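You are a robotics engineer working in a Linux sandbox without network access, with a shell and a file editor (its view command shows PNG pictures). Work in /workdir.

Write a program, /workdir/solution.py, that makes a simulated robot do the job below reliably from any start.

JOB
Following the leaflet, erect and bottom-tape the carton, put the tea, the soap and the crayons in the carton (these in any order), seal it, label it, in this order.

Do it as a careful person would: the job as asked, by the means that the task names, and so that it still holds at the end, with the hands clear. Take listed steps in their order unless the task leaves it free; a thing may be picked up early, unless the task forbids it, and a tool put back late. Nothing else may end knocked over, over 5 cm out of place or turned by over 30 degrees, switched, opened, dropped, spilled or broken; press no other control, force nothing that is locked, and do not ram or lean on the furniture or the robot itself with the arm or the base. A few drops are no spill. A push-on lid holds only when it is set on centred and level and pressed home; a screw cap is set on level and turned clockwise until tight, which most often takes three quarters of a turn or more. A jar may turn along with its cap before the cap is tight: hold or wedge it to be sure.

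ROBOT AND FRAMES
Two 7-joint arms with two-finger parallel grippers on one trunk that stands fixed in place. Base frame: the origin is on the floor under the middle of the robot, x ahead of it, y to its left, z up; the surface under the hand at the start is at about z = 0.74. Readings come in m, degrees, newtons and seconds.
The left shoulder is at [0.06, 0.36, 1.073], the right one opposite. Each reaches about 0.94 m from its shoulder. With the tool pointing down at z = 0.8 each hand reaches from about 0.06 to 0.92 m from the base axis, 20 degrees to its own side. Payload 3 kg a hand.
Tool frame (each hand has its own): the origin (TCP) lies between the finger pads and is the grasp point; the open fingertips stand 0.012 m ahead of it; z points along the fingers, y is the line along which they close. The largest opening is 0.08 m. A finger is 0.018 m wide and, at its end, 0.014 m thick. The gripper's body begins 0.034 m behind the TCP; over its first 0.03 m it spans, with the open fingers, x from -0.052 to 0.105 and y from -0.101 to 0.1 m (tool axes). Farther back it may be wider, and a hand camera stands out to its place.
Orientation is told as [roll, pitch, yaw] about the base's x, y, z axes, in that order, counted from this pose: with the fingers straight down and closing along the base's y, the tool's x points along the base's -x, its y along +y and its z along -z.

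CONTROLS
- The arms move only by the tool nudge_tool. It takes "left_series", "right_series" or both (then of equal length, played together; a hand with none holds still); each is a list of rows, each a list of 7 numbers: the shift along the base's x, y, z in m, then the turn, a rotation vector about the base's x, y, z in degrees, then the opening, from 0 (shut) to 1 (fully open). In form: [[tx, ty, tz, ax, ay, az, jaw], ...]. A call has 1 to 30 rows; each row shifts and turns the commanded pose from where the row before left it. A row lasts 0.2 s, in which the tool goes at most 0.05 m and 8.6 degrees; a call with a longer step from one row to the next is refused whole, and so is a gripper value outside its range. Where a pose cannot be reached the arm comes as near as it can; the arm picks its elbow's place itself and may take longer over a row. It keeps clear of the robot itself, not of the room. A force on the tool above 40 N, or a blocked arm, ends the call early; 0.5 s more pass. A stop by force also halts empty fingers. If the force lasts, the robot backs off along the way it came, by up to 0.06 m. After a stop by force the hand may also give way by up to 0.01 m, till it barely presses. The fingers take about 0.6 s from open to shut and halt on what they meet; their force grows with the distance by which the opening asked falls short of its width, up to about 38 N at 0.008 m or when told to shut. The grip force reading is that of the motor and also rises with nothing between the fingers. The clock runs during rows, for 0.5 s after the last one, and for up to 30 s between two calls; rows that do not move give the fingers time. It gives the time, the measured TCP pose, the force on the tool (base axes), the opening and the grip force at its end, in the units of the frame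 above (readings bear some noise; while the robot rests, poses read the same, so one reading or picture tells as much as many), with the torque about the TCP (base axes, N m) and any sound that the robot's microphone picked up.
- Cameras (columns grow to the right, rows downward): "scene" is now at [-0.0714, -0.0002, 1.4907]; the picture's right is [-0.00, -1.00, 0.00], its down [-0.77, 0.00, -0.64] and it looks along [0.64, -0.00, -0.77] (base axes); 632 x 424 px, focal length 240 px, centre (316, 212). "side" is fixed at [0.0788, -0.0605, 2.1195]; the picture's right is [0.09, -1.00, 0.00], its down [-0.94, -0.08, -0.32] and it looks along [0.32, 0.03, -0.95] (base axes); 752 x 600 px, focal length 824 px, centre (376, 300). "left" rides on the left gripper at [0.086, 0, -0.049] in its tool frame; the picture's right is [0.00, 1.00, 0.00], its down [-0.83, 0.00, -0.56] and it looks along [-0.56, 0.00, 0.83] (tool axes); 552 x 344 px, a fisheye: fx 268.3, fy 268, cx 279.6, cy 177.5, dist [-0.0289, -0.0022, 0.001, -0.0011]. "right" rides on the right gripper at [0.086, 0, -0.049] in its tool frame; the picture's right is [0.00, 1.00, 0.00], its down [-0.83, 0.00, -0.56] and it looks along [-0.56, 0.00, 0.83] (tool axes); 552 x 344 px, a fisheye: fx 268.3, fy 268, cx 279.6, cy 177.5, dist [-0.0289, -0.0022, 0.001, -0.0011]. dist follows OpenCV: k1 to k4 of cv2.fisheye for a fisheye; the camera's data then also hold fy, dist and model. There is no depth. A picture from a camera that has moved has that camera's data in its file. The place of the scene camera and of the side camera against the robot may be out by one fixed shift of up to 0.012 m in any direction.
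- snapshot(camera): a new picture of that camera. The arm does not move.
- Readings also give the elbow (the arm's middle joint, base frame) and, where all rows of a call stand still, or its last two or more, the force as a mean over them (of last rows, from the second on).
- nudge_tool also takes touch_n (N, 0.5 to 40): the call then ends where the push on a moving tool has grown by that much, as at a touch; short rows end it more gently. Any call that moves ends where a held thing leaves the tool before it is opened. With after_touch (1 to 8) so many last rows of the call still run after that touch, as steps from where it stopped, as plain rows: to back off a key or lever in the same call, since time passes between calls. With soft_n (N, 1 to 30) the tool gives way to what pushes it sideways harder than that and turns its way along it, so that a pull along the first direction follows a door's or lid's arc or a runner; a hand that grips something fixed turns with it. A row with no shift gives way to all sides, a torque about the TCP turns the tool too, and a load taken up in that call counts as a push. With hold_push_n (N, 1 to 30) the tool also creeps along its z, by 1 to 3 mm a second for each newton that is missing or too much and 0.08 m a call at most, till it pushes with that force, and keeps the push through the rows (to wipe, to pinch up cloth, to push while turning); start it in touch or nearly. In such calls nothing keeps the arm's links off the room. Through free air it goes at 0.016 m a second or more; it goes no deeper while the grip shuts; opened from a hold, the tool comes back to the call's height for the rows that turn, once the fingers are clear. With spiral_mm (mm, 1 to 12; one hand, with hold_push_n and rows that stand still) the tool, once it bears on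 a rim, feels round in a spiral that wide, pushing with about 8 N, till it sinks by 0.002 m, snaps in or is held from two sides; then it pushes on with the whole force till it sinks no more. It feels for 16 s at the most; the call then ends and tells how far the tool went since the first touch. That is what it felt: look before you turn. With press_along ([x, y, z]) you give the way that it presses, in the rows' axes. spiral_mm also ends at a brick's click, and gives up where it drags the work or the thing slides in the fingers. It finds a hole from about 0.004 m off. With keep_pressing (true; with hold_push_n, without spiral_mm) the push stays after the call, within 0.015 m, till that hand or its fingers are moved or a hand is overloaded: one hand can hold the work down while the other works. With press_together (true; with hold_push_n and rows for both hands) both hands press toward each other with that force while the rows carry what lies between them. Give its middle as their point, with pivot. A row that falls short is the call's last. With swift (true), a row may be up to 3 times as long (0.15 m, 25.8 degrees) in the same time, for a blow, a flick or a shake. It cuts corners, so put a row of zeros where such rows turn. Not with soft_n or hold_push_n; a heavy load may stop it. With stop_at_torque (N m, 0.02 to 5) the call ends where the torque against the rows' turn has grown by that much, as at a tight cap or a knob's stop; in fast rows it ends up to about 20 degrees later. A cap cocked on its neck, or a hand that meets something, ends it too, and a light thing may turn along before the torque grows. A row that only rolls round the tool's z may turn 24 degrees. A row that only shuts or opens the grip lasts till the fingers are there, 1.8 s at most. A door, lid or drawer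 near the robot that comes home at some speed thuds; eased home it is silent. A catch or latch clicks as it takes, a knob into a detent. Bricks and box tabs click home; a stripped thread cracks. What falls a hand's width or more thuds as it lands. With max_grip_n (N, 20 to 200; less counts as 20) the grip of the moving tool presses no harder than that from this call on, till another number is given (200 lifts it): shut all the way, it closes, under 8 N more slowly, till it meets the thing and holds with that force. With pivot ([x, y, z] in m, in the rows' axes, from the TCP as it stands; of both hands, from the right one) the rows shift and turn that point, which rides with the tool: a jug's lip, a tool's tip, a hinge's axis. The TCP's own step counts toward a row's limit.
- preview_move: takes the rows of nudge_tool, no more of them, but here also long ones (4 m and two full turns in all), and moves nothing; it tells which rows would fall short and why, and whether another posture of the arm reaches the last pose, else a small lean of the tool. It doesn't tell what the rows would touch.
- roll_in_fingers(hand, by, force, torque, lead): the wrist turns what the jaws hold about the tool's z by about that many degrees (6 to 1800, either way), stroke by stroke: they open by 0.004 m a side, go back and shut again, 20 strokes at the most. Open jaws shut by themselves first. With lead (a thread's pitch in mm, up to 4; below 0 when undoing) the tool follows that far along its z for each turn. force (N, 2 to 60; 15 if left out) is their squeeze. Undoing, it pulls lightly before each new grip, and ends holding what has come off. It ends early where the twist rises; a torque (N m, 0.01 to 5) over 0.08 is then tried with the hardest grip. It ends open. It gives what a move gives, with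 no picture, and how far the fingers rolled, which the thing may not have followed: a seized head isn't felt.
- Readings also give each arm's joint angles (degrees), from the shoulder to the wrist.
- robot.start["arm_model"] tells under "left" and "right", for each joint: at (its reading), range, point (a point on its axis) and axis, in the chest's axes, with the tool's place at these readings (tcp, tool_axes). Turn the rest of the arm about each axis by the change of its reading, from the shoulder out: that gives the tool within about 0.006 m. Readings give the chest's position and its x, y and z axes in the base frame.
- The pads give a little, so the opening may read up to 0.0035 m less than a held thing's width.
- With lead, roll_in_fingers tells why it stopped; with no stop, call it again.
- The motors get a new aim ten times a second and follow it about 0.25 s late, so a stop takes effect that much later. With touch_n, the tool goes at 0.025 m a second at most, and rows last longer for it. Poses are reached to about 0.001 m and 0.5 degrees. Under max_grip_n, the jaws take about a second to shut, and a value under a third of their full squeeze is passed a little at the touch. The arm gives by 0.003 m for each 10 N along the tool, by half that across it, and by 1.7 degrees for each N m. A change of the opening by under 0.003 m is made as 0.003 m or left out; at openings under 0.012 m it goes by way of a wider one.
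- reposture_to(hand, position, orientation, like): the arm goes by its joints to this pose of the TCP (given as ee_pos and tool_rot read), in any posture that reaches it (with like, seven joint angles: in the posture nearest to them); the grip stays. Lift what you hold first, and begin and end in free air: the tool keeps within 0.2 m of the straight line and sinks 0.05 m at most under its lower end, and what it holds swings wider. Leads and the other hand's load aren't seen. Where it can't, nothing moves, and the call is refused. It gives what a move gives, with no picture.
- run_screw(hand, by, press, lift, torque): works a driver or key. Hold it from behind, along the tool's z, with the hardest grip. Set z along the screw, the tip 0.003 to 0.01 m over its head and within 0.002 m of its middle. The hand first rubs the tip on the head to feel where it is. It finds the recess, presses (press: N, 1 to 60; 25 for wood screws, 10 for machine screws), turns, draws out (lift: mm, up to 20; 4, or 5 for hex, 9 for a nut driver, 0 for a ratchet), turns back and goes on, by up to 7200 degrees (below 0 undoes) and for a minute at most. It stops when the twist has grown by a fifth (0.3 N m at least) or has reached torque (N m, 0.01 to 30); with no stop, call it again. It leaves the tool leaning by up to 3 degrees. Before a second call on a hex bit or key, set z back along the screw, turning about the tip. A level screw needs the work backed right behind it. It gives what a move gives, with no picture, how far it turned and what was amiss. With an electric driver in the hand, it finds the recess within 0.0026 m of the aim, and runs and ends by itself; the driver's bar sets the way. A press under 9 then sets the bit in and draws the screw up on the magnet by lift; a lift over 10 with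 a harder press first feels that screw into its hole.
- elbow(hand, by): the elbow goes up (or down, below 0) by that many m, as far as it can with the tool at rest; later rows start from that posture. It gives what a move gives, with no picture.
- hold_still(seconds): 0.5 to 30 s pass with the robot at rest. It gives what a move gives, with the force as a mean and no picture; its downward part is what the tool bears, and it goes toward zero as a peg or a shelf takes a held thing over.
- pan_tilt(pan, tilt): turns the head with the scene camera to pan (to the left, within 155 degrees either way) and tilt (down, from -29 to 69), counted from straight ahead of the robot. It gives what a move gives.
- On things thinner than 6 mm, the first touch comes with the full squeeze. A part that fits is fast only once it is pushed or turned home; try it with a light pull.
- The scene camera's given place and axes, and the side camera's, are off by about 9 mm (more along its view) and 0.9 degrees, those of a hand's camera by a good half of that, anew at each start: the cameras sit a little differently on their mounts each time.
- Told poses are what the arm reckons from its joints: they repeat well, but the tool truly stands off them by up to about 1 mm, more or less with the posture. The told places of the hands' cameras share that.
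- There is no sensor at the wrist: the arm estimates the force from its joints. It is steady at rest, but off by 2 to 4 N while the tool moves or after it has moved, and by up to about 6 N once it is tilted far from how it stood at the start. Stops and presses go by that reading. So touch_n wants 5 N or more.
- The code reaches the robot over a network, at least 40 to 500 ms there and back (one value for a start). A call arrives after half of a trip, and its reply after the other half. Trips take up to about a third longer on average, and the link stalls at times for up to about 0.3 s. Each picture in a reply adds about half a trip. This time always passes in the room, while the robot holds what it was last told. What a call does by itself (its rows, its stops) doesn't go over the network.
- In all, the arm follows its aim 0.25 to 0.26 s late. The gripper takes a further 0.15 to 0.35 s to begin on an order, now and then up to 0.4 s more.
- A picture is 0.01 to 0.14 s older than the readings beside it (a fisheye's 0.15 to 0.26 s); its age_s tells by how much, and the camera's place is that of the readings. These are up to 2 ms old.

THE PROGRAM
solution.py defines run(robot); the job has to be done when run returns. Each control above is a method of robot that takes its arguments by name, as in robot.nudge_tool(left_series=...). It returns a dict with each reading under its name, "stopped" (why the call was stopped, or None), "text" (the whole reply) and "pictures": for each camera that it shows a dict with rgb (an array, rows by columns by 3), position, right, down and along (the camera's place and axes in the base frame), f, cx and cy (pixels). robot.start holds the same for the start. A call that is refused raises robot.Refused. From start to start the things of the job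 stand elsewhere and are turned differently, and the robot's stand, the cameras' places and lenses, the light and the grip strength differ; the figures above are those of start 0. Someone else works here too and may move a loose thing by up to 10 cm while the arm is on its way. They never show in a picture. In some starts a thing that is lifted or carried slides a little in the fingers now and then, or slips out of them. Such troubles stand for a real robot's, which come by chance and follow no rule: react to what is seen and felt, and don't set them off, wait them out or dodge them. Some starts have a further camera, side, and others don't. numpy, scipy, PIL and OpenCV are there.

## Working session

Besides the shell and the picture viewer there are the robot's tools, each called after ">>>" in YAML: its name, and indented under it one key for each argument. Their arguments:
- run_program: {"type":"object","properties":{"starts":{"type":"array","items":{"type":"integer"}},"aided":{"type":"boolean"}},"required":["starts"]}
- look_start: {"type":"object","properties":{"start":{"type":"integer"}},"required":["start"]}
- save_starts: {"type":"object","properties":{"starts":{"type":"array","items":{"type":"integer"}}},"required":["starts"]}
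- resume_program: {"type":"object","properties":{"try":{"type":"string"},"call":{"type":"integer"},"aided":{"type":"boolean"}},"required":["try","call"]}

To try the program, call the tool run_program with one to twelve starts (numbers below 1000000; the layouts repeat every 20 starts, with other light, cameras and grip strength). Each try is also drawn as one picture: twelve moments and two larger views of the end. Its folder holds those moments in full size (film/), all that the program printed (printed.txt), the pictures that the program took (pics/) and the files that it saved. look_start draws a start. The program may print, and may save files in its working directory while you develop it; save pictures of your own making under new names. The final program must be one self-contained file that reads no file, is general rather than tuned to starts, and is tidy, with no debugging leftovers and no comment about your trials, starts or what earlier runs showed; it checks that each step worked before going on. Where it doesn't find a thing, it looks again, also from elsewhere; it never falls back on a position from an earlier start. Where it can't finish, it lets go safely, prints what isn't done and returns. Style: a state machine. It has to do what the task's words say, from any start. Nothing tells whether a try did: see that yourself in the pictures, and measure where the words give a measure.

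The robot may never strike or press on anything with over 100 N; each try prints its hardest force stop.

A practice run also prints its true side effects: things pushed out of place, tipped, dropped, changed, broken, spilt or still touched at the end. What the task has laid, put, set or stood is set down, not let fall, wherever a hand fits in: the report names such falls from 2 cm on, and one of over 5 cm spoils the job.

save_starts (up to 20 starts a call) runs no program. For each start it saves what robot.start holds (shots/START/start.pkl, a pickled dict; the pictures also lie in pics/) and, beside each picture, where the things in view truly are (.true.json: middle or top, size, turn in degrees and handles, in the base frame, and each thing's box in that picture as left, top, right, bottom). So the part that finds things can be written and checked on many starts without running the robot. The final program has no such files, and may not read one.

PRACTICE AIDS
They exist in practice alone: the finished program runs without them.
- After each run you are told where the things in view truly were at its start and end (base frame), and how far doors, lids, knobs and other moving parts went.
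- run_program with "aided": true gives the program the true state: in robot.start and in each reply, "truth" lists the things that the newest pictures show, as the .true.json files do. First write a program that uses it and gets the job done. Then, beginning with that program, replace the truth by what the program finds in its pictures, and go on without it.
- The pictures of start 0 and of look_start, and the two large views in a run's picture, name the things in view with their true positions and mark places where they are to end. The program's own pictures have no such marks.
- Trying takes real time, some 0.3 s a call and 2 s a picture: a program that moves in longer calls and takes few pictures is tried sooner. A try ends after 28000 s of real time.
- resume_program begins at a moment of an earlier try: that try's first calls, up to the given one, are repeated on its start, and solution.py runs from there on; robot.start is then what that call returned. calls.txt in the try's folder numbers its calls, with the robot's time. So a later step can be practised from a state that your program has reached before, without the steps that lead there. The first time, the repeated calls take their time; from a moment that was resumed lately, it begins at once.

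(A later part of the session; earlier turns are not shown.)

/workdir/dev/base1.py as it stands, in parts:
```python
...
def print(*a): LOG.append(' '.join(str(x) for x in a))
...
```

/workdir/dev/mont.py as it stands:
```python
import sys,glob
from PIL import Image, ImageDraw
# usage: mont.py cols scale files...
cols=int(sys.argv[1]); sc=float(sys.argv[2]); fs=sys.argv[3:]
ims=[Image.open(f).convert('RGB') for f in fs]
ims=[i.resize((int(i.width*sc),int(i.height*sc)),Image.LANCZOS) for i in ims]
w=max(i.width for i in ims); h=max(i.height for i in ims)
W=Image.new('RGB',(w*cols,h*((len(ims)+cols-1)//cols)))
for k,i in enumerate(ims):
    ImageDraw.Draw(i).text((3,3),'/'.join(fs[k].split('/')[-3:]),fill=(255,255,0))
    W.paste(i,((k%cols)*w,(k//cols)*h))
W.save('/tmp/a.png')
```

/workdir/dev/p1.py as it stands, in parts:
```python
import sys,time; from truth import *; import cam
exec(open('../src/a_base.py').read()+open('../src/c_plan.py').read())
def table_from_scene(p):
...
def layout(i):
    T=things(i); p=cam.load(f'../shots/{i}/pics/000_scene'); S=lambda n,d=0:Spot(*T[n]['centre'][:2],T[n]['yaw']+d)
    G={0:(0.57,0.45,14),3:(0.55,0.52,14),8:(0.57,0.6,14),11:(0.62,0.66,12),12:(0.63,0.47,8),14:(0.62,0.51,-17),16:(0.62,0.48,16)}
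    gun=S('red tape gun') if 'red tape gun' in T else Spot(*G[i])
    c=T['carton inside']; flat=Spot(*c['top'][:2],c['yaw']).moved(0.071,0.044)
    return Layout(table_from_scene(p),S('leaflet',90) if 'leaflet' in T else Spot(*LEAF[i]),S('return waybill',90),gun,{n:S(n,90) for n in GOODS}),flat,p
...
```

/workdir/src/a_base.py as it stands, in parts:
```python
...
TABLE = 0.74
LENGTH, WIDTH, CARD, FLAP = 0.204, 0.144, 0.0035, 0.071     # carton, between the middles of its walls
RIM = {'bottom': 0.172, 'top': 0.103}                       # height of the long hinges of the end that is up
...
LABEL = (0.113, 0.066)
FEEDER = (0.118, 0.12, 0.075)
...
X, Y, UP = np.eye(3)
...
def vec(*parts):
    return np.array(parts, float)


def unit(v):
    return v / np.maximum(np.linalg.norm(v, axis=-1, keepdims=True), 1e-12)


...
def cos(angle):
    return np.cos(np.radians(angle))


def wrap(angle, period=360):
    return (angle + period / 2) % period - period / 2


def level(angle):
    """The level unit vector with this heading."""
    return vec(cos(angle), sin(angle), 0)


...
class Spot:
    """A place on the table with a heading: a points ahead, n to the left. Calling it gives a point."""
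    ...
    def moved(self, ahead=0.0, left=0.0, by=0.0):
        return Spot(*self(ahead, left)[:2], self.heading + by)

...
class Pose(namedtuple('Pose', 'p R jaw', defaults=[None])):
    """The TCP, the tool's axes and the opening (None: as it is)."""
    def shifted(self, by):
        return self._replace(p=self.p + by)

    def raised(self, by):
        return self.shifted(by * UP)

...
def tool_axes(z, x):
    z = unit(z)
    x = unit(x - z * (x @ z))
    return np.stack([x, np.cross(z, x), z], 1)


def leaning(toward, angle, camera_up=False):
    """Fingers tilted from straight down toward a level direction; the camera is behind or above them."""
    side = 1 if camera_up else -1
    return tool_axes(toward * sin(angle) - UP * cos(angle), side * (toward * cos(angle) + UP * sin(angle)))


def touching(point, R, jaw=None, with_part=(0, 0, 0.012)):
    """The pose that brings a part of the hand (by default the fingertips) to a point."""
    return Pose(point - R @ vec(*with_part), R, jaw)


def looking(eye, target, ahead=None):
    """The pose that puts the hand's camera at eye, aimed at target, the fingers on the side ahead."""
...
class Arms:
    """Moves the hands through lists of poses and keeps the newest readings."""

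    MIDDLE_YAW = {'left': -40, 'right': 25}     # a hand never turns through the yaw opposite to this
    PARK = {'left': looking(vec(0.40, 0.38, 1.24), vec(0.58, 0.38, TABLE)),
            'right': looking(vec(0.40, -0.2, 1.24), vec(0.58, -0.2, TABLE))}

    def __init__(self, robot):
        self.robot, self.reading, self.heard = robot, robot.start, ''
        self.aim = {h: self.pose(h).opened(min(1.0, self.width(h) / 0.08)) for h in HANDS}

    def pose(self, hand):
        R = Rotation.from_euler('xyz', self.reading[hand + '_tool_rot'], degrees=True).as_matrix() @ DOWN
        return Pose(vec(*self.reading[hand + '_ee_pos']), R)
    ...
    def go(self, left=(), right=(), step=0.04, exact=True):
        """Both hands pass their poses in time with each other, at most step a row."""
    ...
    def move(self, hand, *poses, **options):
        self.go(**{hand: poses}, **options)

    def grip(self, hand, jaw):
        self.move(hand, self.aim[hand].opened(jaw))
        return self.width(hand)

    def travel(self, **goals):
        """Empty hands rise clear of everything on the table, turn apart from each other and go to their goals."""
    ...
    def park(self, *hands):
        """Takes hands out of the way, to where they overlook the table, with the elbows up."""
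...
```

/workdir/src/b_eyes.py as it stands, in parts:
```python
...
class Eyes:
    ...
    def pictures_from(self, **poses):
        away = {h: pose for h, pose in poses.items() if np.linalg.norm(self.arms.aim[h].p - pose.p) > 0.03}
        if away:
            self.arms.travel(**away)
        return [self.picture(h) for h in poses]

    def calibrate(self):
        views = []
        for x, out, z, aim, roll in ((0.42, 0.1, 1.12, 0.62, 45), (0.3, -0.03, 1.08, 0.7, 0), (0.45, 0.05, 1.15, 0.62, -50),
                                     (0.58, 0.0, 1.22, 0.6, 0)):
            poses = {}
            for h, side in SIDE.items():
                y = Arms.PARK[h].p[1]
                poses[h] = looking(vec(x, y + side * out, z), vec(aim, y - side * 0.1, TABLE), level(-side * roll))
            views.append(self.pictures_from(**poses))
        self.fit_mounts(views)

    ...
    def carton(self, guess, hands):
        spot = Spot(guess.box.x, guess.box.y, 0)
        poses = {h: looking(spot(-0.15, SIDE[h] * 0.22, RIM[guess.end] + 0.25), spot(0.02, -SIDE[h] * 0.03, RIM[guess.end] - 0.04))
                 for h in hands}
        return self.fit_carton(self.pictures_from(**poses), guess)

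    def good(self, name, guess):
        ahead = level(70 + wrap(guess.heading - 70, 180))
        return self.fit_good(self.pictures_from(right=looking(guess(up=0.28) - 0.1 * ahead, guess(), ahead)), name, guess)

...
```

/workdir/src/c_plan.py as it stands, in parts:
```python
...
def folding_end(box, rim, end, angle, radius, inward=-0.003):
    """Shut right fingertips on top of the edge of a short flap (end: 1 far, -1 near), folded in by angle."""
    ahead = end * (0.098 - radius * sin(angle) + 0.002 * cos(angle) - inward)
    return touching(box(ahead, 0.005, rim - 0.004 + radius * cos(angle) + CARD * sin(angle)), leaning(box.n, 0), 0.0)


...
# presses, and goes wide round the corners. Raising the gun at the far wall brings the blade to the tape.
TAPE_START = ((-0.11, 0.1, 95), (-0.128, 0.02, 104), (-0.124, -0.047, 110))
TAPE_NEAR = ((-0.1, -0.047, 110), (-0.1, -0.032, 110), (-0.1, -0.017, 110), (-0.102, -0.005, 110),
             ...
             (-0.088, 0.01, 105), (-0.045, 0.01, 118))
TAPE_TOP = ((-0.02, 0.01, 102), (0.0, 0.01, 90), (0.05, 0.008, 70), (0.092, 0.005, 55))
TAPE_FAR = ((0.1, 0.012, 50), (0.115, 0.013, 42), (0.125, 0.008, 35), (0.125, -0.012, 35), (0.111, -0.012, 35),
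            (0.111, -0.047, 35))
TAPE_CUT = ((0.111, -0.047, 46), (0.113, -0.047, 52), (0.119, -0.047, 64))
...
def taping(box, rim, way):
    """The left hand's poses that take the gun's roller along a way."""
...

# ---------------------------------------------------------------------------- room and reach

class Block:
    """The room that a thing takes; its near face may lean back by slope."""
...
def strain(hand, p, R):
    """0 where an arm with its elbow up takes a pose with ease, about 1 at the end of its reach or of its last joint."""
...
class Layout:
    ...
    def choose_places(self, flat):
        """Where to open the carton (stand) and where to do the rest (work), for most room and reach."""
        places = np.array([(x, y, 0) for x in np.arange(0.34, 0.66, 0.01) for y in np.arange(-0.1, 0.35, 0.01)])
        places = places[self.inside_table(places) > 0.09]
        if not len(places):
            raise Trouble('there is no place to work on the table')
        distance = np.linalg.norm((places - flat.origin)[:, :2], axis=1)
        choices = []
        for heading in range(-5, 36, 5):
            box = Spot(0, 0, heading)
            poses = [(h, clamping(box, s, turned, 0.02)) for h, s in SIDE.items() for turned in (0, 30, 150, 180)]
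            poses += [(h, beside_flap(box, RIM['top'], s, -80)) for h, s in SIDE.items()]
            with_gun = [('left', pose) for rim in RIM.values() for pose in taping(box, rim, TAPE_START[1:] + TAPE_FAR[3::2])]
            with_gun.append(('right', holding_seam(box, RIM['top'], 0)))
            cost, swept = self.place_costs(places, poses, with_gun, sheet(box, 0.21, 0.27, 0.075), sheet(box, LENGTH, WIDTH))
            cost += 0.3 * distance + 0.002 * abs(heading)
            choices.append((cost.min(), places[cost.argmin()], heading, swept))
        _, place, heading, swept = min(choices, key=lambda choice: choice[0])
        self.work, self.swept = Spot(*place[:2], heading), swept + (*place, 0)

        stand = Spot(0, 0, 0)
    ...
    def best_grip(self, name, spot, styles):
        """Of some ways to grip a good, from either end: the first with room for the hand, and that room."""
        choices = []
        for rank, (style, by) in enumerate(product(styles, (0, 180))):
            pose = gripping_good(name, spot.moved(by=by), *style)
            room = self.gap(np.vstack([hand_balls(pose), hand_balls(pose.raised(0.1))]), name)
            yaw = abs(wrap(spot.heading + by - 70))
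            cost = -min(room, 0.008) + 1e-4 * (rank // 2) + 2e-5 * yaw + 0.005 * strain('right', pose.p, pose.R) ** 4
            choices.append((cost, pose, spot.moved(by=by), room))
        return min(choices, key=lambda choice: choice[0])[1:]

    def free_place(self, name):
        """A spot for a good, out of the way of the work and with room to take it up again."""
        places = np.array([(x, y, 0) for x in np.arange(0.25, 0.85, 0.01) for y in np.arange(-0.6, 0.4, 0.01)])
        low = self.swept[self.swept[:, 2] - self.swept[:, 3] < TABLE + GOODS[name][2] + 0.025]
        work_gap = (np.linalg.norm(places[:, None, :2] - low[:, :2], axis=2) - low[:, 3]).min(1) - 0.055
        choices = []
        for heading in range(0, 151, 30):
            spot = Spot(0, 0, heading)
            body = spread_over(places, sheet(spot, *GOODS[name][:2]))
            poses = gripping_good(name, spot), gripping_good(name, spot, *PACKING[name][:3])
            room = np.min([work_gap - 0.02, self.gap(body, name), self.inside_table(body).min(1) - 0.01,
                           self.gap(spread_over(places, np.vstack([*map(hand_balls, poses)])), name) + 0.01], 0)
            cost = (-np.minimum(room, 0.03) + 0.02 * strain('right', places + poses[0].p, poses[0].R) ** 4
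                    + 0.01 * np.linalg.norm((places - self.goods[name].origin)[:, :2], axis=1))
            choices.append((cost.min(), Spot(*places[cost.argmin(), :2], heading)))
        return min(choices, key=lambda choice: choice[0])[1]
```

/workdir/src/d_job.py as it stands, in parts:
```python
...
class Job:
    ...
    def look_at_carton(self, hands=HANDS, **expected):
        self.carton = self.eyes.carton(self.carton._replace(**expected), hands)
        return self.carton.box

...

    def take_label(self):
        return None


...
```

```bash
cd /workdir && python3 dev/mont.py 2 1.0 start0/pics/000_scene.png start0/pics/000_left.png start0/pics/000_right.png shots/10/pics/000_scene.png; ls runs | tail -5; ls runs/044*; cat dev/lay.py | head -30
```

```text
042_start10
043_start10
044_start10
045_start10
046_start10
calls.txt
film
film.png
log.txt
pics
printed.txt
solution.py
from cam import *
import glob
ims=[]
for i in range(20):
    p=load(f'../shots/{i}/pics/000_scene'); T={}
    for f in glob.glob(f'../shots/{i}/pics/*.true.json'):
        for t in json.load(open(f))['things']: T[t['name']]=t
    res=0.004
    im=ortho(p,[0,0,0.74],[0,-1,0],[1,0,0],(-0.75,0.55),(0.2,1.05),res,0).copy()
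    px=lambda q:(int((0.75-q[1])/res),int((1.05-q[0])/res))
    def box(c,yaw,x0,x1,y0,y1,col):
        a=np.radians(yaw); ex=np.array([np.cos(a),np.sin(a)]); ey=np.array([-ex[1],ex[0]])
        cv2.polylines(im,[np.array([px(np.array(c[:2])+x*ex+y*ey) for x,y in ((x0,y0),(x1,y0),(x1,y1),(x0,y1))])],True,col,1)
    for n,t in T.items():
        if 'size' in t and 'centre' in t and n!='carton': s=t['size']; box(t['centre'],t['yaw'],-s[0]/2,s[0]/2,-s[1]/2,s[1]/2,(255,0,0))
    if 'carton inside' in T: t=T['carton inside']; box(t['top'],t['yaw'],-0.1,0.24,-0.077,0.165,(0,0,255))
    for x in (0.4,0.6,0.8):
        for y in (-0.4,-0.2,0,0.2,0.4,0.6): cv2.circle(im,px((x,y)),2 if y==0 else 1,(0,0,0),-1)
    cv2.putText(im,str(i),(3,205),0,0.6,(255,255,0),2)
    ims.append(im)
show(ims,5)
```

View /tmp/a.png

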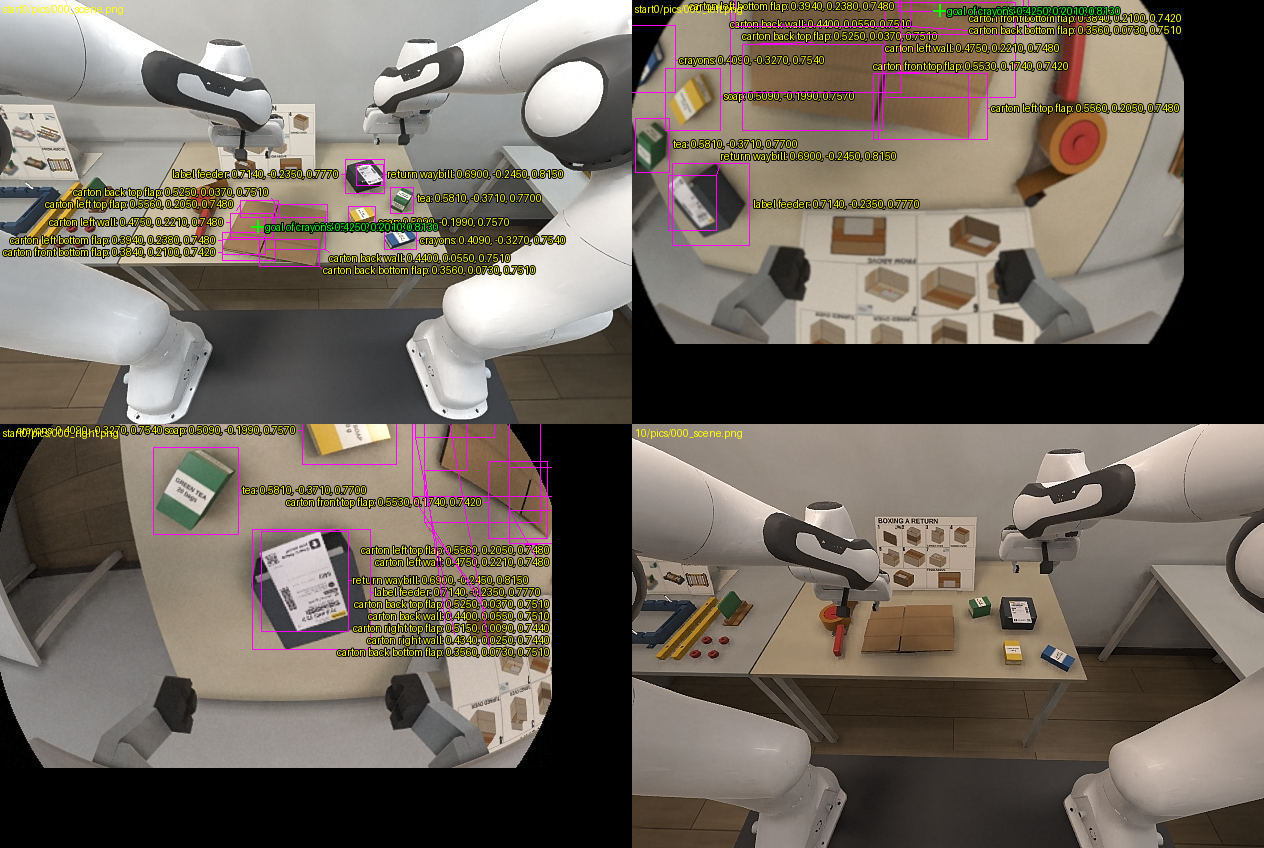

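```bash
cd /workdir && python3 - <<'E'
import re
s=open('src/c_plan.py').read()
s=s.replace("for heading in range(-5, 36, 5):","for heading in range(-45, 6, 5):")
old=s[s.index("TAPE_START = "):s.index("TAPE_TOP = ")]
new='''TAPE_START = ((-0.05, 0.11, 90), (-0.125, 0.09, 98), (-0.126, -0.047, 102))
TAPE_NEAR = ((-0.1, -0.047, 102), (-0.1, -0.032, 102), (-0.1, -0.017, 102), (-0.102, -0.005, 102),
             (-0.11, 0.004, 102), (-0.108, 0.014, 103), (-0.1, 0.019, 105), (-0.092, 0.017, 105),
             (-0.088, 0.01, 105), (-0.045, 0.01, 118))
'''
s=s.replace(old,new)
open('src/c_plan.py','w').write(s)
E
cd dev && python3 - <<'E'
from p1 import *
for psi in (0,-15,-30,-45):
    print('psi',psi)
    for x in (0.33,0.37,0.41,0.45,0.5,0.55):
        print(x,[round(max(float(strain('left',p.p,p.R)) for rim in RIM.values() for p in taping(Spot(x,y,psi),rim,TAPE_START+TAPE_NEAR+TAPE_TOP+TAPE_FAR+TAPE_CUT)),2) for y in (0,0.06,0.12,0.18,0.24)])
E
grep -n "def \|α\|al" e22.py | head -5; ls -t e*.py | head -12; grep -l "rip\|ROLL\|roller" e*.py
```

```text
psi 0
0.33 [1.29, 2.14, 2.91, 3.06, 2.32]
0.37 [1.17, 1.96, 2.71, 2.76, 2.14]
0.41 [0.97, 1.66, 2.3, 2.39, 1.79]
0.45 [0.69, 1.27, 1.69, 1.74, 1.37]
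0.5 [0.26, 0.73, 1.02, 1.05, 0.8]
0.55 [0.68, 0.56, 0.5, 0.49, 0.54]
psi -15
0.33 [1.86, 2.54, 2.6, 1.92, 1.21]
0.37 [1.5, 1.98, 1.98, 1.52, 0.93]
0.41 [1.07, 1.41, 1.41, 1.09, 0.59]
0.45 [0.62, 0.88, 0.88, 0.63, 0.22]
0.5 [0.78, 0.62, 0.52, 0.47, 0.47]
0.55 [1.29, 1.13, 1.02, 0.97, 0.98]
psi -30
0.33 [1.39, 1.48, 1.23, 0.78, 0.39]
0.37 [0.88, 0.94, 0.75, 0.38, 0.3]
0.41 [0.45, 0.43, 0.27, 0.1, 0.21]
0.45 [0.83, 0.62, 0.46, 0.35, 0.3]
0.5 [1.32, 1.11, 0.95, 0.85, 0.8]
0.55 [1.83, 1.63, 1.48, 1.38, 1.33]
psi -45
0.33 [0.34, 0.32, 0.18, 0.34, 0.51]
0.37 [0.55, 0.27, 0.13, 0.27, 0.42]
0.41 [0.9, 0.63, 0.41, 0.24, 0.34]
0.45 [1.28, 1.01, 0.79, 0.63, 0.53]
0.5 [1.77, 1.51, 1.3, 1.14, 1.03]
0.55 [2.27, 2.03, 1.83, 1.67, 1.57]
1:def main(b):
e31.py
e30.py
e29.py
e28.py
e27.py
e26.py
e25.py
e24.py
e23.py
e22.py
e21.py
e20.py
e22.py
e28.py
e8.py
```

```bash
cd /workdir/dev && (python3 fake.py 0 1 2 3 4 5 6 7 8 9 > /tmp/f1.txt & python3 fake.py 10 11 12 13 14 15 16 17 18 19 > /tmp/f2.txt; wait); cat /tmp/f1.txt /tmp/f2.txt | cut -c1-420
```

```text
0 (0.480, -0.030) heading 0.0 stand [ 0.48 -0.03] 193 2331 56 
    lay_out/pictures_from+3 gap-11; fold_sides/+8 gap9; spread/+8 gap8; fold_sides/+8 gap10
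1 (0.390, -0.050) heading 0.0 stand [0.43 0.05] 202 2378 57 
    fold_sides/+8 gap9; fold_sides/+8 gap10; tape/+14 ob0:8; tape/+14 ob0:5
2 (0.450, 0.260) heading -10.0 stand [0.47 0.18] 204 2411 57 
    fold_ends/+9 gap2; fold_ends/+10 gap10; fold_ends/+10 gap11; fold_ends/+12 gap9; fold_ends/pictures_from+3 gap-6; fold_ends/+9 gap-0 rerr3; fold_ends/+10 gap-23; fold_ends/+10 gap-12; fold_ends/+11 gap10; fold_ends/+12 gap-25; fold_ends/pictures_from+3 gap-27; fold_sides/+8 gap9; pack/+15 gap9; pack/+18 gap9; pack/pictures_from+3 gap-7; pack/+15 gap-26; pack/+18 gap-26; pack/pictures_from+3 gap-38; pack/+15 gap-2
3 (0.480, 0.190) heading -15.0 stand [0.47 0.17] 188 2256 54 
    fold_sides/+8 gap9; pack/pictures_from+3 gap-7; pack/pictures_from+3 gap10; fold_sides/+8 gap10
4 (0.490, 0.240) heading -10.0 stand [0.5  0.15] 202 2432 57 
    fold_ends/+9 gap2; fold_ends/+10 gap-8; fold_ends/+10 gap-2; fold_ends/+12 gap-9; fold_ends/pictures_from+3 gap-6; fold_ends/+9 rerr14; fold_ends/+10 gap3 rerr27; fold_ends/+10 gap4 rerr31; fold_ends/+11 rerr32; fold_ends/+12 gap2 rerr32; fold_ends/pictures_from+3 gap4 rerr167; fold_sides/+4 rerr167; fold_sides/+4 rerr70; fold_sides/+5 rerr79; fold_sides/+10 gap-34; fold_sides/+10 gap-33; fold_sides/+8 gap-26 rer
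5 (0.530, 0.050) heading 0.0 stand [0.53 0.06] 193 2311 56 
    fold_sides/+10 gap12; fold_sides/+8 gap9; spread/+8 gap10; pack/take_good+2 rerr9; pack/take_good+3 rerr9; fold_sides/+8 gap10
6 (0.390, 0.130) heading -35.0 stand [0.39 0.15] 192 2346 56 
    fold_sides/+8 gap9; fold_sides/+8 rerr137; fold_sides/+10 rerr149; fold_sides/+10 rerr90; fold_sides/+12 rerr106; fold_sides/pictures_from+3 rerr93; turn_over/+7 rerr84; turn_over/+8 rerr83; turn_over/+9 rerr118; turn_over/+9 rerr169; turn_over/+10 rerr136; turn_over/+11 rerr136; turn_over/pictures_from+3 rerr140; turn_over/pictures_from+3 rerr78; spread/+8 gap-39 rerr78; spread/+9 gap-25 rerr39; spread/+11 gap-2
7 (0.450, -0.030) heading 5.0 stand [ 0.47 -0.02] 203 2381 57 
    lay_out/pictures_from+3 gap-0; fold_sides/+8 gap9; pack/take_good+2 rerr13; pack/take_good+3 rerr13; pack/+15 rerr179; pack/+16 rerr127; pack/+17 rerr115; pack/+18 rerr179; pack/pictures_from+3 rerr215; pack/pictures_from+3 rerr188; pack/take_good+1 rerr67; pack/+15 rerr182; pack/+16 rerr132; pack/+17 rerr127; pack/+18 rerr182; pack/pictures_from+3 rerr217; fold_ends/+9 rerr132; fold_ends/+10 rerr56; fold_ends/+1
8 (0.470, 0.270) heading -10.0 stand [0.46 0.23] 203 2422 57 
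    fold_ends/+9 gap-3; fold_ends/+10 gap-11; fold_ends/+10 gap-7; fold_ends/+11 gap2; fold_ends/+12 gap-11; fold_ends/pictures_from+3 gap-15; fold_ends/+9 gap3 rerr21; fold_ends/+10 gap-23 rerr6; fold_ends/+10 gap-16; fold_ends/+11 gap6; fold_ends/+12 gap-24; fold_ends/pictures_from+3 gap-32; fold_sides/+10 gap12; fold_sides/+8 gap9; pack/+15 gap-13; pack/+18 gap-13; pack/pictures_from+3 gap-21; pack/+15 gap-38; pac
9 (0.440, -0.050) heading 0.0 stand [ 0.45 -0.05] 210 2490 58 
    lay_out/pictures_from+3 gap5; fold_sides/+8 gap9; spread/+8 gap12; fold_sides/+8 gap10
10 (0.540, 0.050) heading 5.0 stand [0.55 0.05] 202 2409 57 
    fold_sides/+10 gap12; fold_sides/+8 gap9; spread/+8 gap8; fold_sides/+8 gap10
11 (0.460, 0.300) heading -10.0 stand [0.47 0.2 ] 210 2411 59 
    fold_ends/+9 gap-11; fold_ends/+10 gap-11; fold_ends/+10 gap-15; fold_ends/+11 gap-14; fold_ends/+12 gap-16; fold_ends/pictures_from+3 gap-25; fold_ends/+9 gap-16 rerr36; fold_ends/+10 gap-42 rerr22; fold_ends/+10 gap-30; fold_ends/+11 gap-19; fold_ends/+12 gap-45; fold_ends/pictures_from+3 gap-52 rerr18; fold_sides/+10 gap12; fold_sides/+8 gap9; pack/+15 gap-28; pack/+18 gap-8; pack/pictures_from+3 gap-37; pack/
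12 (0.540, 0.060) heading 5.0 stand [0.54 0.06] 210 2441 59 
    fold_sides/+10 gap12; fold_sides/+8 gap9; spread/+8 gap8; fold_sides/+8 gap10
13 (0.510, 0.200) heading -10.0 stand [0.51 0.15] 203 2398 57 
    fold_sides/+8 gap9; pack/pictures_from+3 gap-20; fold_sides/+8 gap10
14 (0.470, 0.260) heading -10.0 stand [0.47 0.17] 202 2415 57 
    make_room/put_aside+9 ob0:8; fold_ends/+9 gap1; fold_ends/+10 gap-7; fold_ends/+10 gap-3; fold_ends/+11 gap11; fold_ends/+12 gap-8; fold_ends/pictures_from+3 gap-11; fold_ends/+9 gap4 rerr15; fold_ends/+10 gap-21 rerr24; fold_ends/+10 gap-17 rerr28; fold_ends/+11 gap2 rerr29; fold_ends/+12 gap-24 rerr28; fold_ends/pictures_from+3 gap-23 rerr163; fold_sides/+4 rerr163; fold_sides/+4 rerr66; fold_sides/+5 rerr75; f
15 (0.410, -0.100) heading -10.0 stand [0.43 0.07] 211 2449 58 
    fold_sides/+8 gap9; pack/take_good+1 rerr13; pack/take_good+2 rerr15; pack/take_good+3 rerr15; pack/+15 rerr261; pack/+15 rerr280; pack/+16 rerr280; pack/+17 rerr279; pack/+18 rerr280; pack/pictures_from+3 rerr397; pack/pictures_from+3 rerr393; pack/take_good+1 rerr283; pack/take_good+2 rerr280; pack/take_good+3 rerr278; pack/+15 rerr283; pack/+16 rerr271; pack/+17 rerr270; pack/+18 rerr271; pack/pictures_from+3 
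16 (0.520, 0.040) heading 5.0 stand [0.53 0.05] 211 2505 58 
    fold_sides/+10 gap12; fold_sides/+8 gap9; spread/+8 gap7; fold_sides/+8 gap10; tape/+14 ob0:5
17 (0.350, -0.040) heading 5.0 stand [0.38 0.07] 203 2408 57 
    fold_sides/+8 gap9; fold_sides/+8 gap10; tape/+14 ob0:-14; tape/+14 ob0:-17; tape/+15 ob0:-11
18 (0.440, -0.030) heading 5.0 stand [ 0.47 -0.  ] 202 2403 57 
    fold_sides/+8 gap9; fold_sides/+8 gap10; tape/+14 ob0:-12; tape/+14 ob0:-16; tape/+15 ob0:-9
19 (0.410, 0.270) heading -20.0 stand [0.42 0.22] 203 2482 57 
    make_room/take_good+1 rerr23; make_room/take_good+2 rerr29; make_room/take_good+3 rerr29; make_room/put_aside+9 rerr22; fold_ends/+9 gap-5; fold_ends/pictures_from+3 gap-3; fold_ends/+9 gap-11; fold_ends/+10 gap-23; fold_ends/+10 gap-1; fold_ends/+12 gap-22; fold_ends/pictures_from+3 gap-20; fold_sides/+8 gap9; turn_over/+9 rerr45; pack/pictures_from+3 gap-3; pack/+15 gap-5; pack/+18 gap-5; pack/pictures_from+3 g<string>:173: UserWarning: Gimbal lock detected. Setting third angle to zero since it is not possible to uniquely determine all angles.
<string>:173: UserWarning: Gimbal lock detected. Setting third angle to zero since it is not possible to uniquely determine all angles.
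```

```bash
cd /workdir/dev && cat e22.py; sed -n 1,40p e23.py; sed -n 1,40p e24.py
```

```text
def main(b):
    c, xc, th = tube(b); A = -xc; N = np.cross(UP, A)
    g = V(0.634, 0.454, 0.769); G = rot(UP, 10); grip = V(-0.035, -0.016, -0.003); R = G @ R0
    b.go(left=[(g + G @ grip + UP * 0.2, R, 0.7), (g + G @ grip,)]); b.move('left', jaw=0.0)
    b.go(left=[(g + G @ grip + UP * 0.1,), (V(0.55, 0.42, 1.05),), (V(0.5, 0.42, 1.1), rpy(0, 0, -90)), gunP(c - 0.15 * A + 0.28 * N + 0.17 * UP, 100, -A), gunP(c - 0.15 * A + 0.17 * UP, 100, -A)])
    RH = lean(-A, 20); P = lambda d: at(c + 0.075 * A + UP * (0.1755 - d), RH, (0.008, 0, 0.012))
    b.go(right=[(V(0.62, -0.15, 1.05), rpy(0, 0, 90), 0.55), (None, RH), P(-0.09), P(-0.05)]); b.move('right', *P(0.007), step=0.008); b.rep(); tube(b)
    print(b.last['left_joint angles'], b.last['right_joint angles'])
    Q = lambda x, z, a=100: gunP(c + x * A + z * UP, a, -A)
    b.move('left', *Q(-0.125, 0.125)); b.rep()
    b.move('left', *Q(-0.105, 0.125), step=0.003, touch_n=6); b.rep(); p, R = b.pose('left'); x0 = (p + R @ R0 @ ROLLER - c) @ A; print('x0', x0); tube(b)
    for z in (0.14, 0.16, 0.175):
        b.move('left', *Q(x0, z), step=0.005); b.rep(z)
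    tube(b)
    for a in (30, 60, 90):
        b.move('left', *Q(x0 + 0.008 - 0.008 * cosd(a), 0.1755 + 0.008 * sind(a)), step=0.005); b.rep(a)
    for x in (-0.08, -0.05, -0.02):
        b.move('left', *Q(x, 0.1835), step=0.005); b.rep(x)
    tube(b); b.snap('right')
def main(b):
    c = V(0.547, 0.09, 0.74); A = rot(UP, 3.1) @ X; N = np.cross(UP, A)
    b.move('right', b.cmd['right'][0] - UP * 0.005)
    Q = lambda x, z, a=100: gunP(c + x * A + z * UP, a, -A)
    x0, z0 = 0.109, 0.183
    b.move('left', *Q(-x0, 0.125), step=0.003); b.rep()
    for z in (0.14, 0.16, 0.175):
        b.move('left', *Q(-x0, z), step=0.005); b.rep(z)
    b.go(left=[Q(-x0 + 0.008 - 0.008 * cosd(a), z0 - 0.008 + 0.008 * sind(a)) for a in (30, 60, 90)], step=0.005); b.rep()
    for x in (-0.08, -0.04):
        b.move('left', *Q(x, z0), step=0.005); b.rep(x)
    c, xc, th = tube(b)
    RH = lean(N, 70, 1); P = lambda y, z: at(c + y * N + z * UP, RH, (-0.008, 0, 0.012))
    p = b.cmd['right'][0]
    b.go(right=[(p + UP * 0.06 + A * 0.03,), (c - 0.3 * N + 0.3 * UP + 0.1 * A, None, 0.0), (None, rpy(0, 0, 90)), (c - 0.3 * N + 0.3 * UP, rpy(0, 0, 0)), (None, RH)]); b.snap('right')
    b.go(right=[P(-0.056, 0.21), P(-0.056, 0.19)]); tube(b); b.move('right', *P(-0.056, 0.166), step=0.005); b.rep(); b.snap('right')
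    for x, a in ((0.0, 80), (0.05, 55), (0.1, 30)):
        b.go(left=[Q(x - 0.02, z0, a + 10), Q(x, z0, a)], step=0.008); b.rep(x)
    c2, xc, th = tube(b); c = c + A * ((c2 - c) @ A)
    b.go(left=[Q(x0 - 0.008 + 0.008 * sind(a), z0 - 0.008 + 0.008 * cosd(a), 30) for a in (0, 30, 60, 90)], step=0.005); b.rep()
    for z in (0.16, 0.14, 0.125):
        b.move('left', *Q(x0, z, 30), step=0.005); b.rep(z)
    tube(b); b.snap('right')
    for a, dx in ((40, 0), (50, 0.002), (60, 0.006), (70, 0.009), (80, 0.012)):
        b.move('left', *Q(x0 + dx, 0.125, a), step=0.005); b.rep(a)
    b.snap('right')
    b.move('left', *Q(x0 + 0.05, 0.125, 80), step=0.005); b.rep(); b.snap('right'); tube(b)
def main(b):
    c = V(0.547, 0.09, 0.74); A = rot(UP, 3.1) @ X; N = np.cross(UP, A)
    b.snap('right')
    p = b.cmd['right'][0]
    b.go(right=[(p + UP * 0.06,), (c - 0.25 * N + 0.3 * UP + 0.05 * A, None, 1.0), (None, rpy(0, 0, 90))]); b.rep()
    b.move('right', *look_pose(c - 0.17 * N - 0.09 * A + 0.26 * UP, c - 0.08 * A + 0.18 * UP, UP)); b.snap('right'); tube(b); print(b.T['red tape gun'])
    b.move('right', *look_pose(c - 0.17 * N - 0.2 * A + 0.26 * UP, c - 0.1 * A + 0.16 * UP, UP)); b.snap('right')
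    b.move('left', b.cmd['left'][0] + UP * 0.02, step=0.004); b.rep(); b.snap('right')
    b.move('left', b.cmd['left'][0] + UP * 0.03, step=0.004); b.rep(); b.snap('right'); tube(b)
```

```bash
cd /workdir && df -h . | tail -1 && python3 - <<'E'
s=open('src/a_base.py').read()
s=s.replace("looking(vec(0.40, 0.38, 1.24), vec(0.58, 0.38, TABLE))","looking(vec(0.38, 0.52, 1.24), vec(0.56, 0.42, TABLE), X)")
s=s.replace("looking(vec(0.40, -0.2, 1.24), vec(0.58, -0.2, TABLE))","looking(vec(0.38, -0.32, 1.24), vec(0.56, -0.22, TABLE), X)")
open('src/a_base.py','w').write(s)
s=open('src/b_eyes.py').read()
s=s.replace("y = Arms.PARK[h].p[1]\n","y = 0.09 + side * 0.29\n")
s=s.replace("level(70 + wrap(guess.heading - 70, 180))","level(35 + wrap(guess.heading - 35, 180))")
s=s.rstrip('\n')+'''

    def label(self, guess):
        return self.fit_label(self.pictures_from(right=looking(guess(-0.09, -0.03, 0.29), guess(-0.01, 0, FEEDER[2]), guess.a)), guess)


'''
open('src/b_eyes.py','w').write(s)
s=open('src/c_plan.py').read()
s=s.replace("abs(wrap(spot.heading + by - 70))","abs(wrap(spot.heading + by - 35))").replace("for heading in range(0, 151, 30):","for heading in range(-30, 121, 30):")
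s=s.replace('''

# ---------------------------------------------------------------------------- room and reach''','''

def holding_label(label, ahead, height, jaw=None):
    """The right hand from the near right, with the label sloping down and away from between its fingers."""
    slope = unit(label.a - UP)
    return Pose(label(ahead, -0.004, height), tool_axes(slope + label.n, label.n), jaw)


def laying_label(label, lid, laid):
    """The right hand's pose when that much of the label's length lies on the lid."""
    free = (LABEL[0] - 0.008 - laid) * cos(45)
    return holding_label(label, LABEL[0] / 2 - laid - free, lid + free)


def pressing_label(label, ahead, left, height):
    return touching(label(ahead, left, height), leaning(-label.n, 30), 0.0, (0.008, 0, 0.012))


# ---------------------------------------------------------------------------- room and reach''')
s=s.replace("""            with_gun = [('left', pose)""","""            poses += [('right', folding_end(box, RIM['bottom'], 1, 0, FLAP)), ('right', laying_label(box, RIM['top'], 0.02))]
            with_gun = [('left', pose)""")
open('src/c_plan.py','w').write(s)
s=open('src/d_job.py').read()
s=s.replace('''    def take_label(self):
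        return None
''','''    # ---- labelling

    def take_label(self):
        """Pinches the end of the label that stands out of the feeder and peels it off."""
        arms, top = self.arms, FEEDER[2]
        arms.park('left')
        self.layout.label = label = self.eyes.label(self.layout.label)
        ready = holding_label(label, -0.08, top + 0.007, 0.5)
        arms.move('right', ready.raised(0.15), ready)
        arms.move('right', holding_label(label, -0.044, top + 0.007), holding_label(label, -0.043, top + 0.016), step=0.006)
        arms.grip('right', 0.0)
        arms.move('right', holding_label(label, -0.04, top + 0.09), step=0.005)
        arms.move('right', holding_label(label, -0.04, top + 0.15))
        return 'stick_label'

    def stick_label(self):
        """Sets the label's free end on the front flap, pins it there, lets go and dabs it down all over."""
        arms, lid = self.arms, RIM['top'] + CARD
        label = self.carton.box.moved(left=WIDTH / 4 - 0.001)
        start = laying_label(label, lid, 0)
        arms.move('right', start.raised(0.05), start.raised(0.015))
        arms.travel(left=pressing_label(label, 0.04, 0.14, lid + 0.04))
        arms.move('right', start, laying_label(label, lid, 0.02), step=0.004)
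        arms.move('left', pressing_label(label, 0.04, 0, lid + 0.03), step=0.02)
        arms.go([pressing_label(label, 0.04, 0, lid - 0.005)], [laying_label(label, lid, 0.04)], step=0.004)
        arms.grip('right', 0.3)
        arms.move('right', arms.aim['right'].shifted(-0.04 * label.a), step=0.004)
        arms.move('right', arms.aim['right'].shifted(-0.12 * label.n + 0.03 * UP))
        for left in (0, -0.02, 0.02):
            arms.move('left', *[pressing_label(label, ahead, left, lid + height)
                                for ahead in np.linspace(0.04, -0.04, 5) for height in (0.02, 0.002, -0.005, -0.005, 0.02)], step=0.012)
        self.look_at_carton()
        arms.park()
        return None
''')
open('src/d_job.py','w').write(s)
E
cd dev && (python3 fake.py 0 1 2 3 4 5 6 7 8 9 > /tmp/f1.txt & python3 fake.py 10 11 12 13 14 15 16 17 18 19 > /tmp/f2.txt; wait) 2>/dev/null; cat /tmp/f1.txt /tmp/f2.txt | sed -E 's/[a-z_]+\/[a-z_]*\+[0-9]+ gap(7|8|9|10|11|12)(;|$) ?//g' | cut -c1-300
```

```text
/dev/vda        252G  1.8G   80G   3% /
0 (0.480, -0.030) heading 0.0 stand [ 0.48 -0.03] 217 2713 59 
    take_label/+8 ob1:7; stick_label/+9 gap-1; stick_label/+10 gap-3; stick_label/+11 gap-3
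1 (0.390, -0.050) heading 0.0 stand [0.43 0.05] 224 2732 60 
    tape/+14 ob0:8; tape/+14 ob0:5; take_label/+6 rerr21; take_label/+7 rerr19; take_label/+8 ob1:7 rerr6; take_label/+9 rerr5; stick_label/+9 gap-1; stick_label/+10 gap-3; stick_label/+11 gap-3 rerr6; stick_label/pictures_from+3 rerr84; stick_label/+17 rerr246
2 (0.440, 0.230) heading -15.0 stand [0.47 0.18] 225 2750 60 
    tape/+14 ob0:-4; tape/+14 ob0:-7; tape/+15 ob0:-1; take_label/+8 ob1:8; stick_label/+9 gap-1; stick_label/+10 gap-3; stick_label/+11 gap-3; stick_label/pictures_from+3 rerr99; stick_label/+17 rerr246
3 (0.460, 0.180) heading -20.0 stand [0.46 0.18] 226 2729 60 
    take_label/+8 ob1:8; stick_label/+9 gap-1; stick_label/+10 gap-3; stick_label/+11 gap-3; stick_label/pictures_from+3 rerr89; stick_label/pictures_from+3 rerr89; stick_label/+17 rerr246
4 (0.490, 0.160) heading -15.0 stand [0.5  0.15] 225 2773 60 
    take_label/+8 ob1:8; stick_label/+9 gap-1; stick_label/+10 gap-3; stick_label/+11 gap-3; stick_label/pictures_from+3 rerr97; stick_label/+17 rerr246
5 (0.530, 0.050) heading 0.0 stand [0.53 0.06] 216 2642 59 
    pack/take_good+2 rerr9; pack/take_good+3 rerr9; take_label/+8 ob1:8; stick_label/+9 gap-1; stick_label/+10 gap-3; stick_label/+11 gap-3
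6 (0.390, 0.130) heading -35.0 stand [0.39 0.15] 216 2689 59 
    fold_sides/+8 rerr137; fold_sides/+10 rerr149; fold_sides/+10 rerr90; fold_sides/+12 rerr106; fold_sides/pictures_from+3 rerr93; turn_over/+7 rerr84; turn_over/+8 rerr83; turn_over/+9 rerr118; turn_over/+9 rerr169; turn_over/+10 rerr136; turn_over/+11 rerr136; turn_over/pictures_from+3 rerr140; 
7 (0.450, -0.030) heading 5.0 stand [ 0.47 -0.02] 226 2744 60 
    pack/take_good+2 rerr13; pack/take_good+3 rerr13; pack/+15 rerr179; pack/+16 rerr127; pack/+17 rerr115; pack/+18 rerr179; pack/pictures_from+3 rerr215; pack/pictures_from+3 rerr188; pack/take_good+1 rerr67; pack/+15 rerr182; pack/+16 rerr132; pack/+17 rerr127; pack/+18 rerr182; pack/pictures_fro
8 (0.460, 0.220) heading -15.0 stand [0.46 0.23] 225 2765 60 
    tape/+14 ob0:-6; tape/+14 ob0:-9; tape/+15 ob0:-2; take_label/+6 rerr25; take_label/+7 rerr26; take_label/+8 rerr19; take_label/+9 rerr16; stick_label/+9 gap-1; stick_label/+10 gap-3; stick_label/+11 gap-3; stick_label/pictures_from+3 rerr99; stick_label/+17 rerr246
9 (0.440, -0.050) heading 0.0 stand [ 0.45 -0.05] 233 2814 61 
    pack/take_good+1 rerr17; pack/take_good+2 rerr19; pack/take_good+3 rerr19; pack/+15 rerr235; pack/+16 rerr235; pack/+17 rerr234; pack/+18 rerr235; pack/pictures_from+3 rerr363; pack/pictures_from+3 rerr359; pack/take_good+1 rerr194; pack/take_good+2 rerr191; pack/take_good+3 rerr189; pack/+15 re
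10 (0.540, 0.050) heading 5.0 stand [0.55 0.05] 226 2751 60 
    take_label/+8 ob1:7; stick_label/+9 gap-1; stick_label/+10 gap-3; stick_label/+11 gap-3
11 (0.430, -0.080) heading 0.0 stand [0.47 0.2 ] 232 2783 62 
    pack/take_good+2 ob1:6; pack/take_good+3 ob1:6; take_label/+8 ob1:8; stick_label/+9 gap-1; stick_label/+10 gap-3; stick_label/+11 gap-3; stick_label/pictures_from+3 rerr8
12 (0.530, 0.040) heading 5.0 stand [0.55 0.04] 234 2765 62 
    take_label/+8 ob1:7; stick_label/+9 gap-1; stick_label/+10 gap-3; stick_label/+11 gap-3
13 (0.510, 0.130) heading -10.0 stand [0.51 0.15] 227 2753 60 
    tape/+14 ob0:5; take_label/+8 ob1:7; stick_label/+9 gap-1; stick_label/+10 gap-3; stick_label/+11 gap-3
14 (0.450, -0.040) heading 0.0 stand [0.47 0.03] 232 2811 61 
    tape/+6 lerr17; tape/+7 lerr13; tape/+6 lerr14; tape/+7 lerr7; take_label/+8 ob1:7; stick_label/+9 gap-1; stick_label/+10 gap-3; stick_label/+11 gap-3; stick_label/pictures_from+3 rerr81; stick_label/+17 rerr246
15 (0.410, -0.100) heading -10.0 stand [0.43 0.07] 233 2831 61 
    take_label/+8 ob1:7; stick_label/+9 gap-1 rerr3; stick_label/+10 gap-3 rerr3; stick_label/+11 gap-4 rerr8; stick_label/+12 rerr11; stick_label/pictures_from+3 rerr89; stick_label/+17 rerr246
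16 (0.520, 0.040) heading 5.0 stand [0.53 0.05] 234 2832 61 
    tape/+14 ob0:5; take_label/+8 ob1:8; stick_label/+9 gap-1; stick_label/+10 gap-3; stick_label/+11 gap-3
17 (0.350, -0.040) heading 5.0 stand [0.38 0.07] 225 2759 60 
    tape/+14 ob0:-14; tape/+14 ob0:-17; tape/+15 ob0:-11; take_label/+8 ob1:7; stick_label/+9 gap-1; stick_label/+10 gap-3; stick_label/+11 gap-3 rerr9; stick_label/+12 rerr4; stick_label/pictures_from+3 rerr87; stick_label/+17 rerr246
18 (0.440, -0.030) heading 5.0 stand [ 0.47 -0.  ] 226 2773 60 
    tape/+14 ob0:-12; tape/+14 ob0:-16; tape/+15 ob0:-9; take_label/+8 ob1:7; stick_label/+9 gap-1; stick_label/+10 gap-3; stick_label/+11 gap-3
19 (0.400, 0.260) heading -20.0 stand [0.42 0.22] 227 2798 60 
    make_room/take_good+1 rerr23; make_room/take_good+2 rerr29; make_room/take_good+3 rerr29; make_room/put_aside+9 rerr22; turn_over/+9 rerr43; tape/+14 ob0:8; take_label/+6 rerr27; take_label/+7 ob1:7 rerr25; take_label/+8 ob1:6 rerr11; take_label/+9 rerr11; stick_label/+9 gap-1; stick_label/+10 g
```

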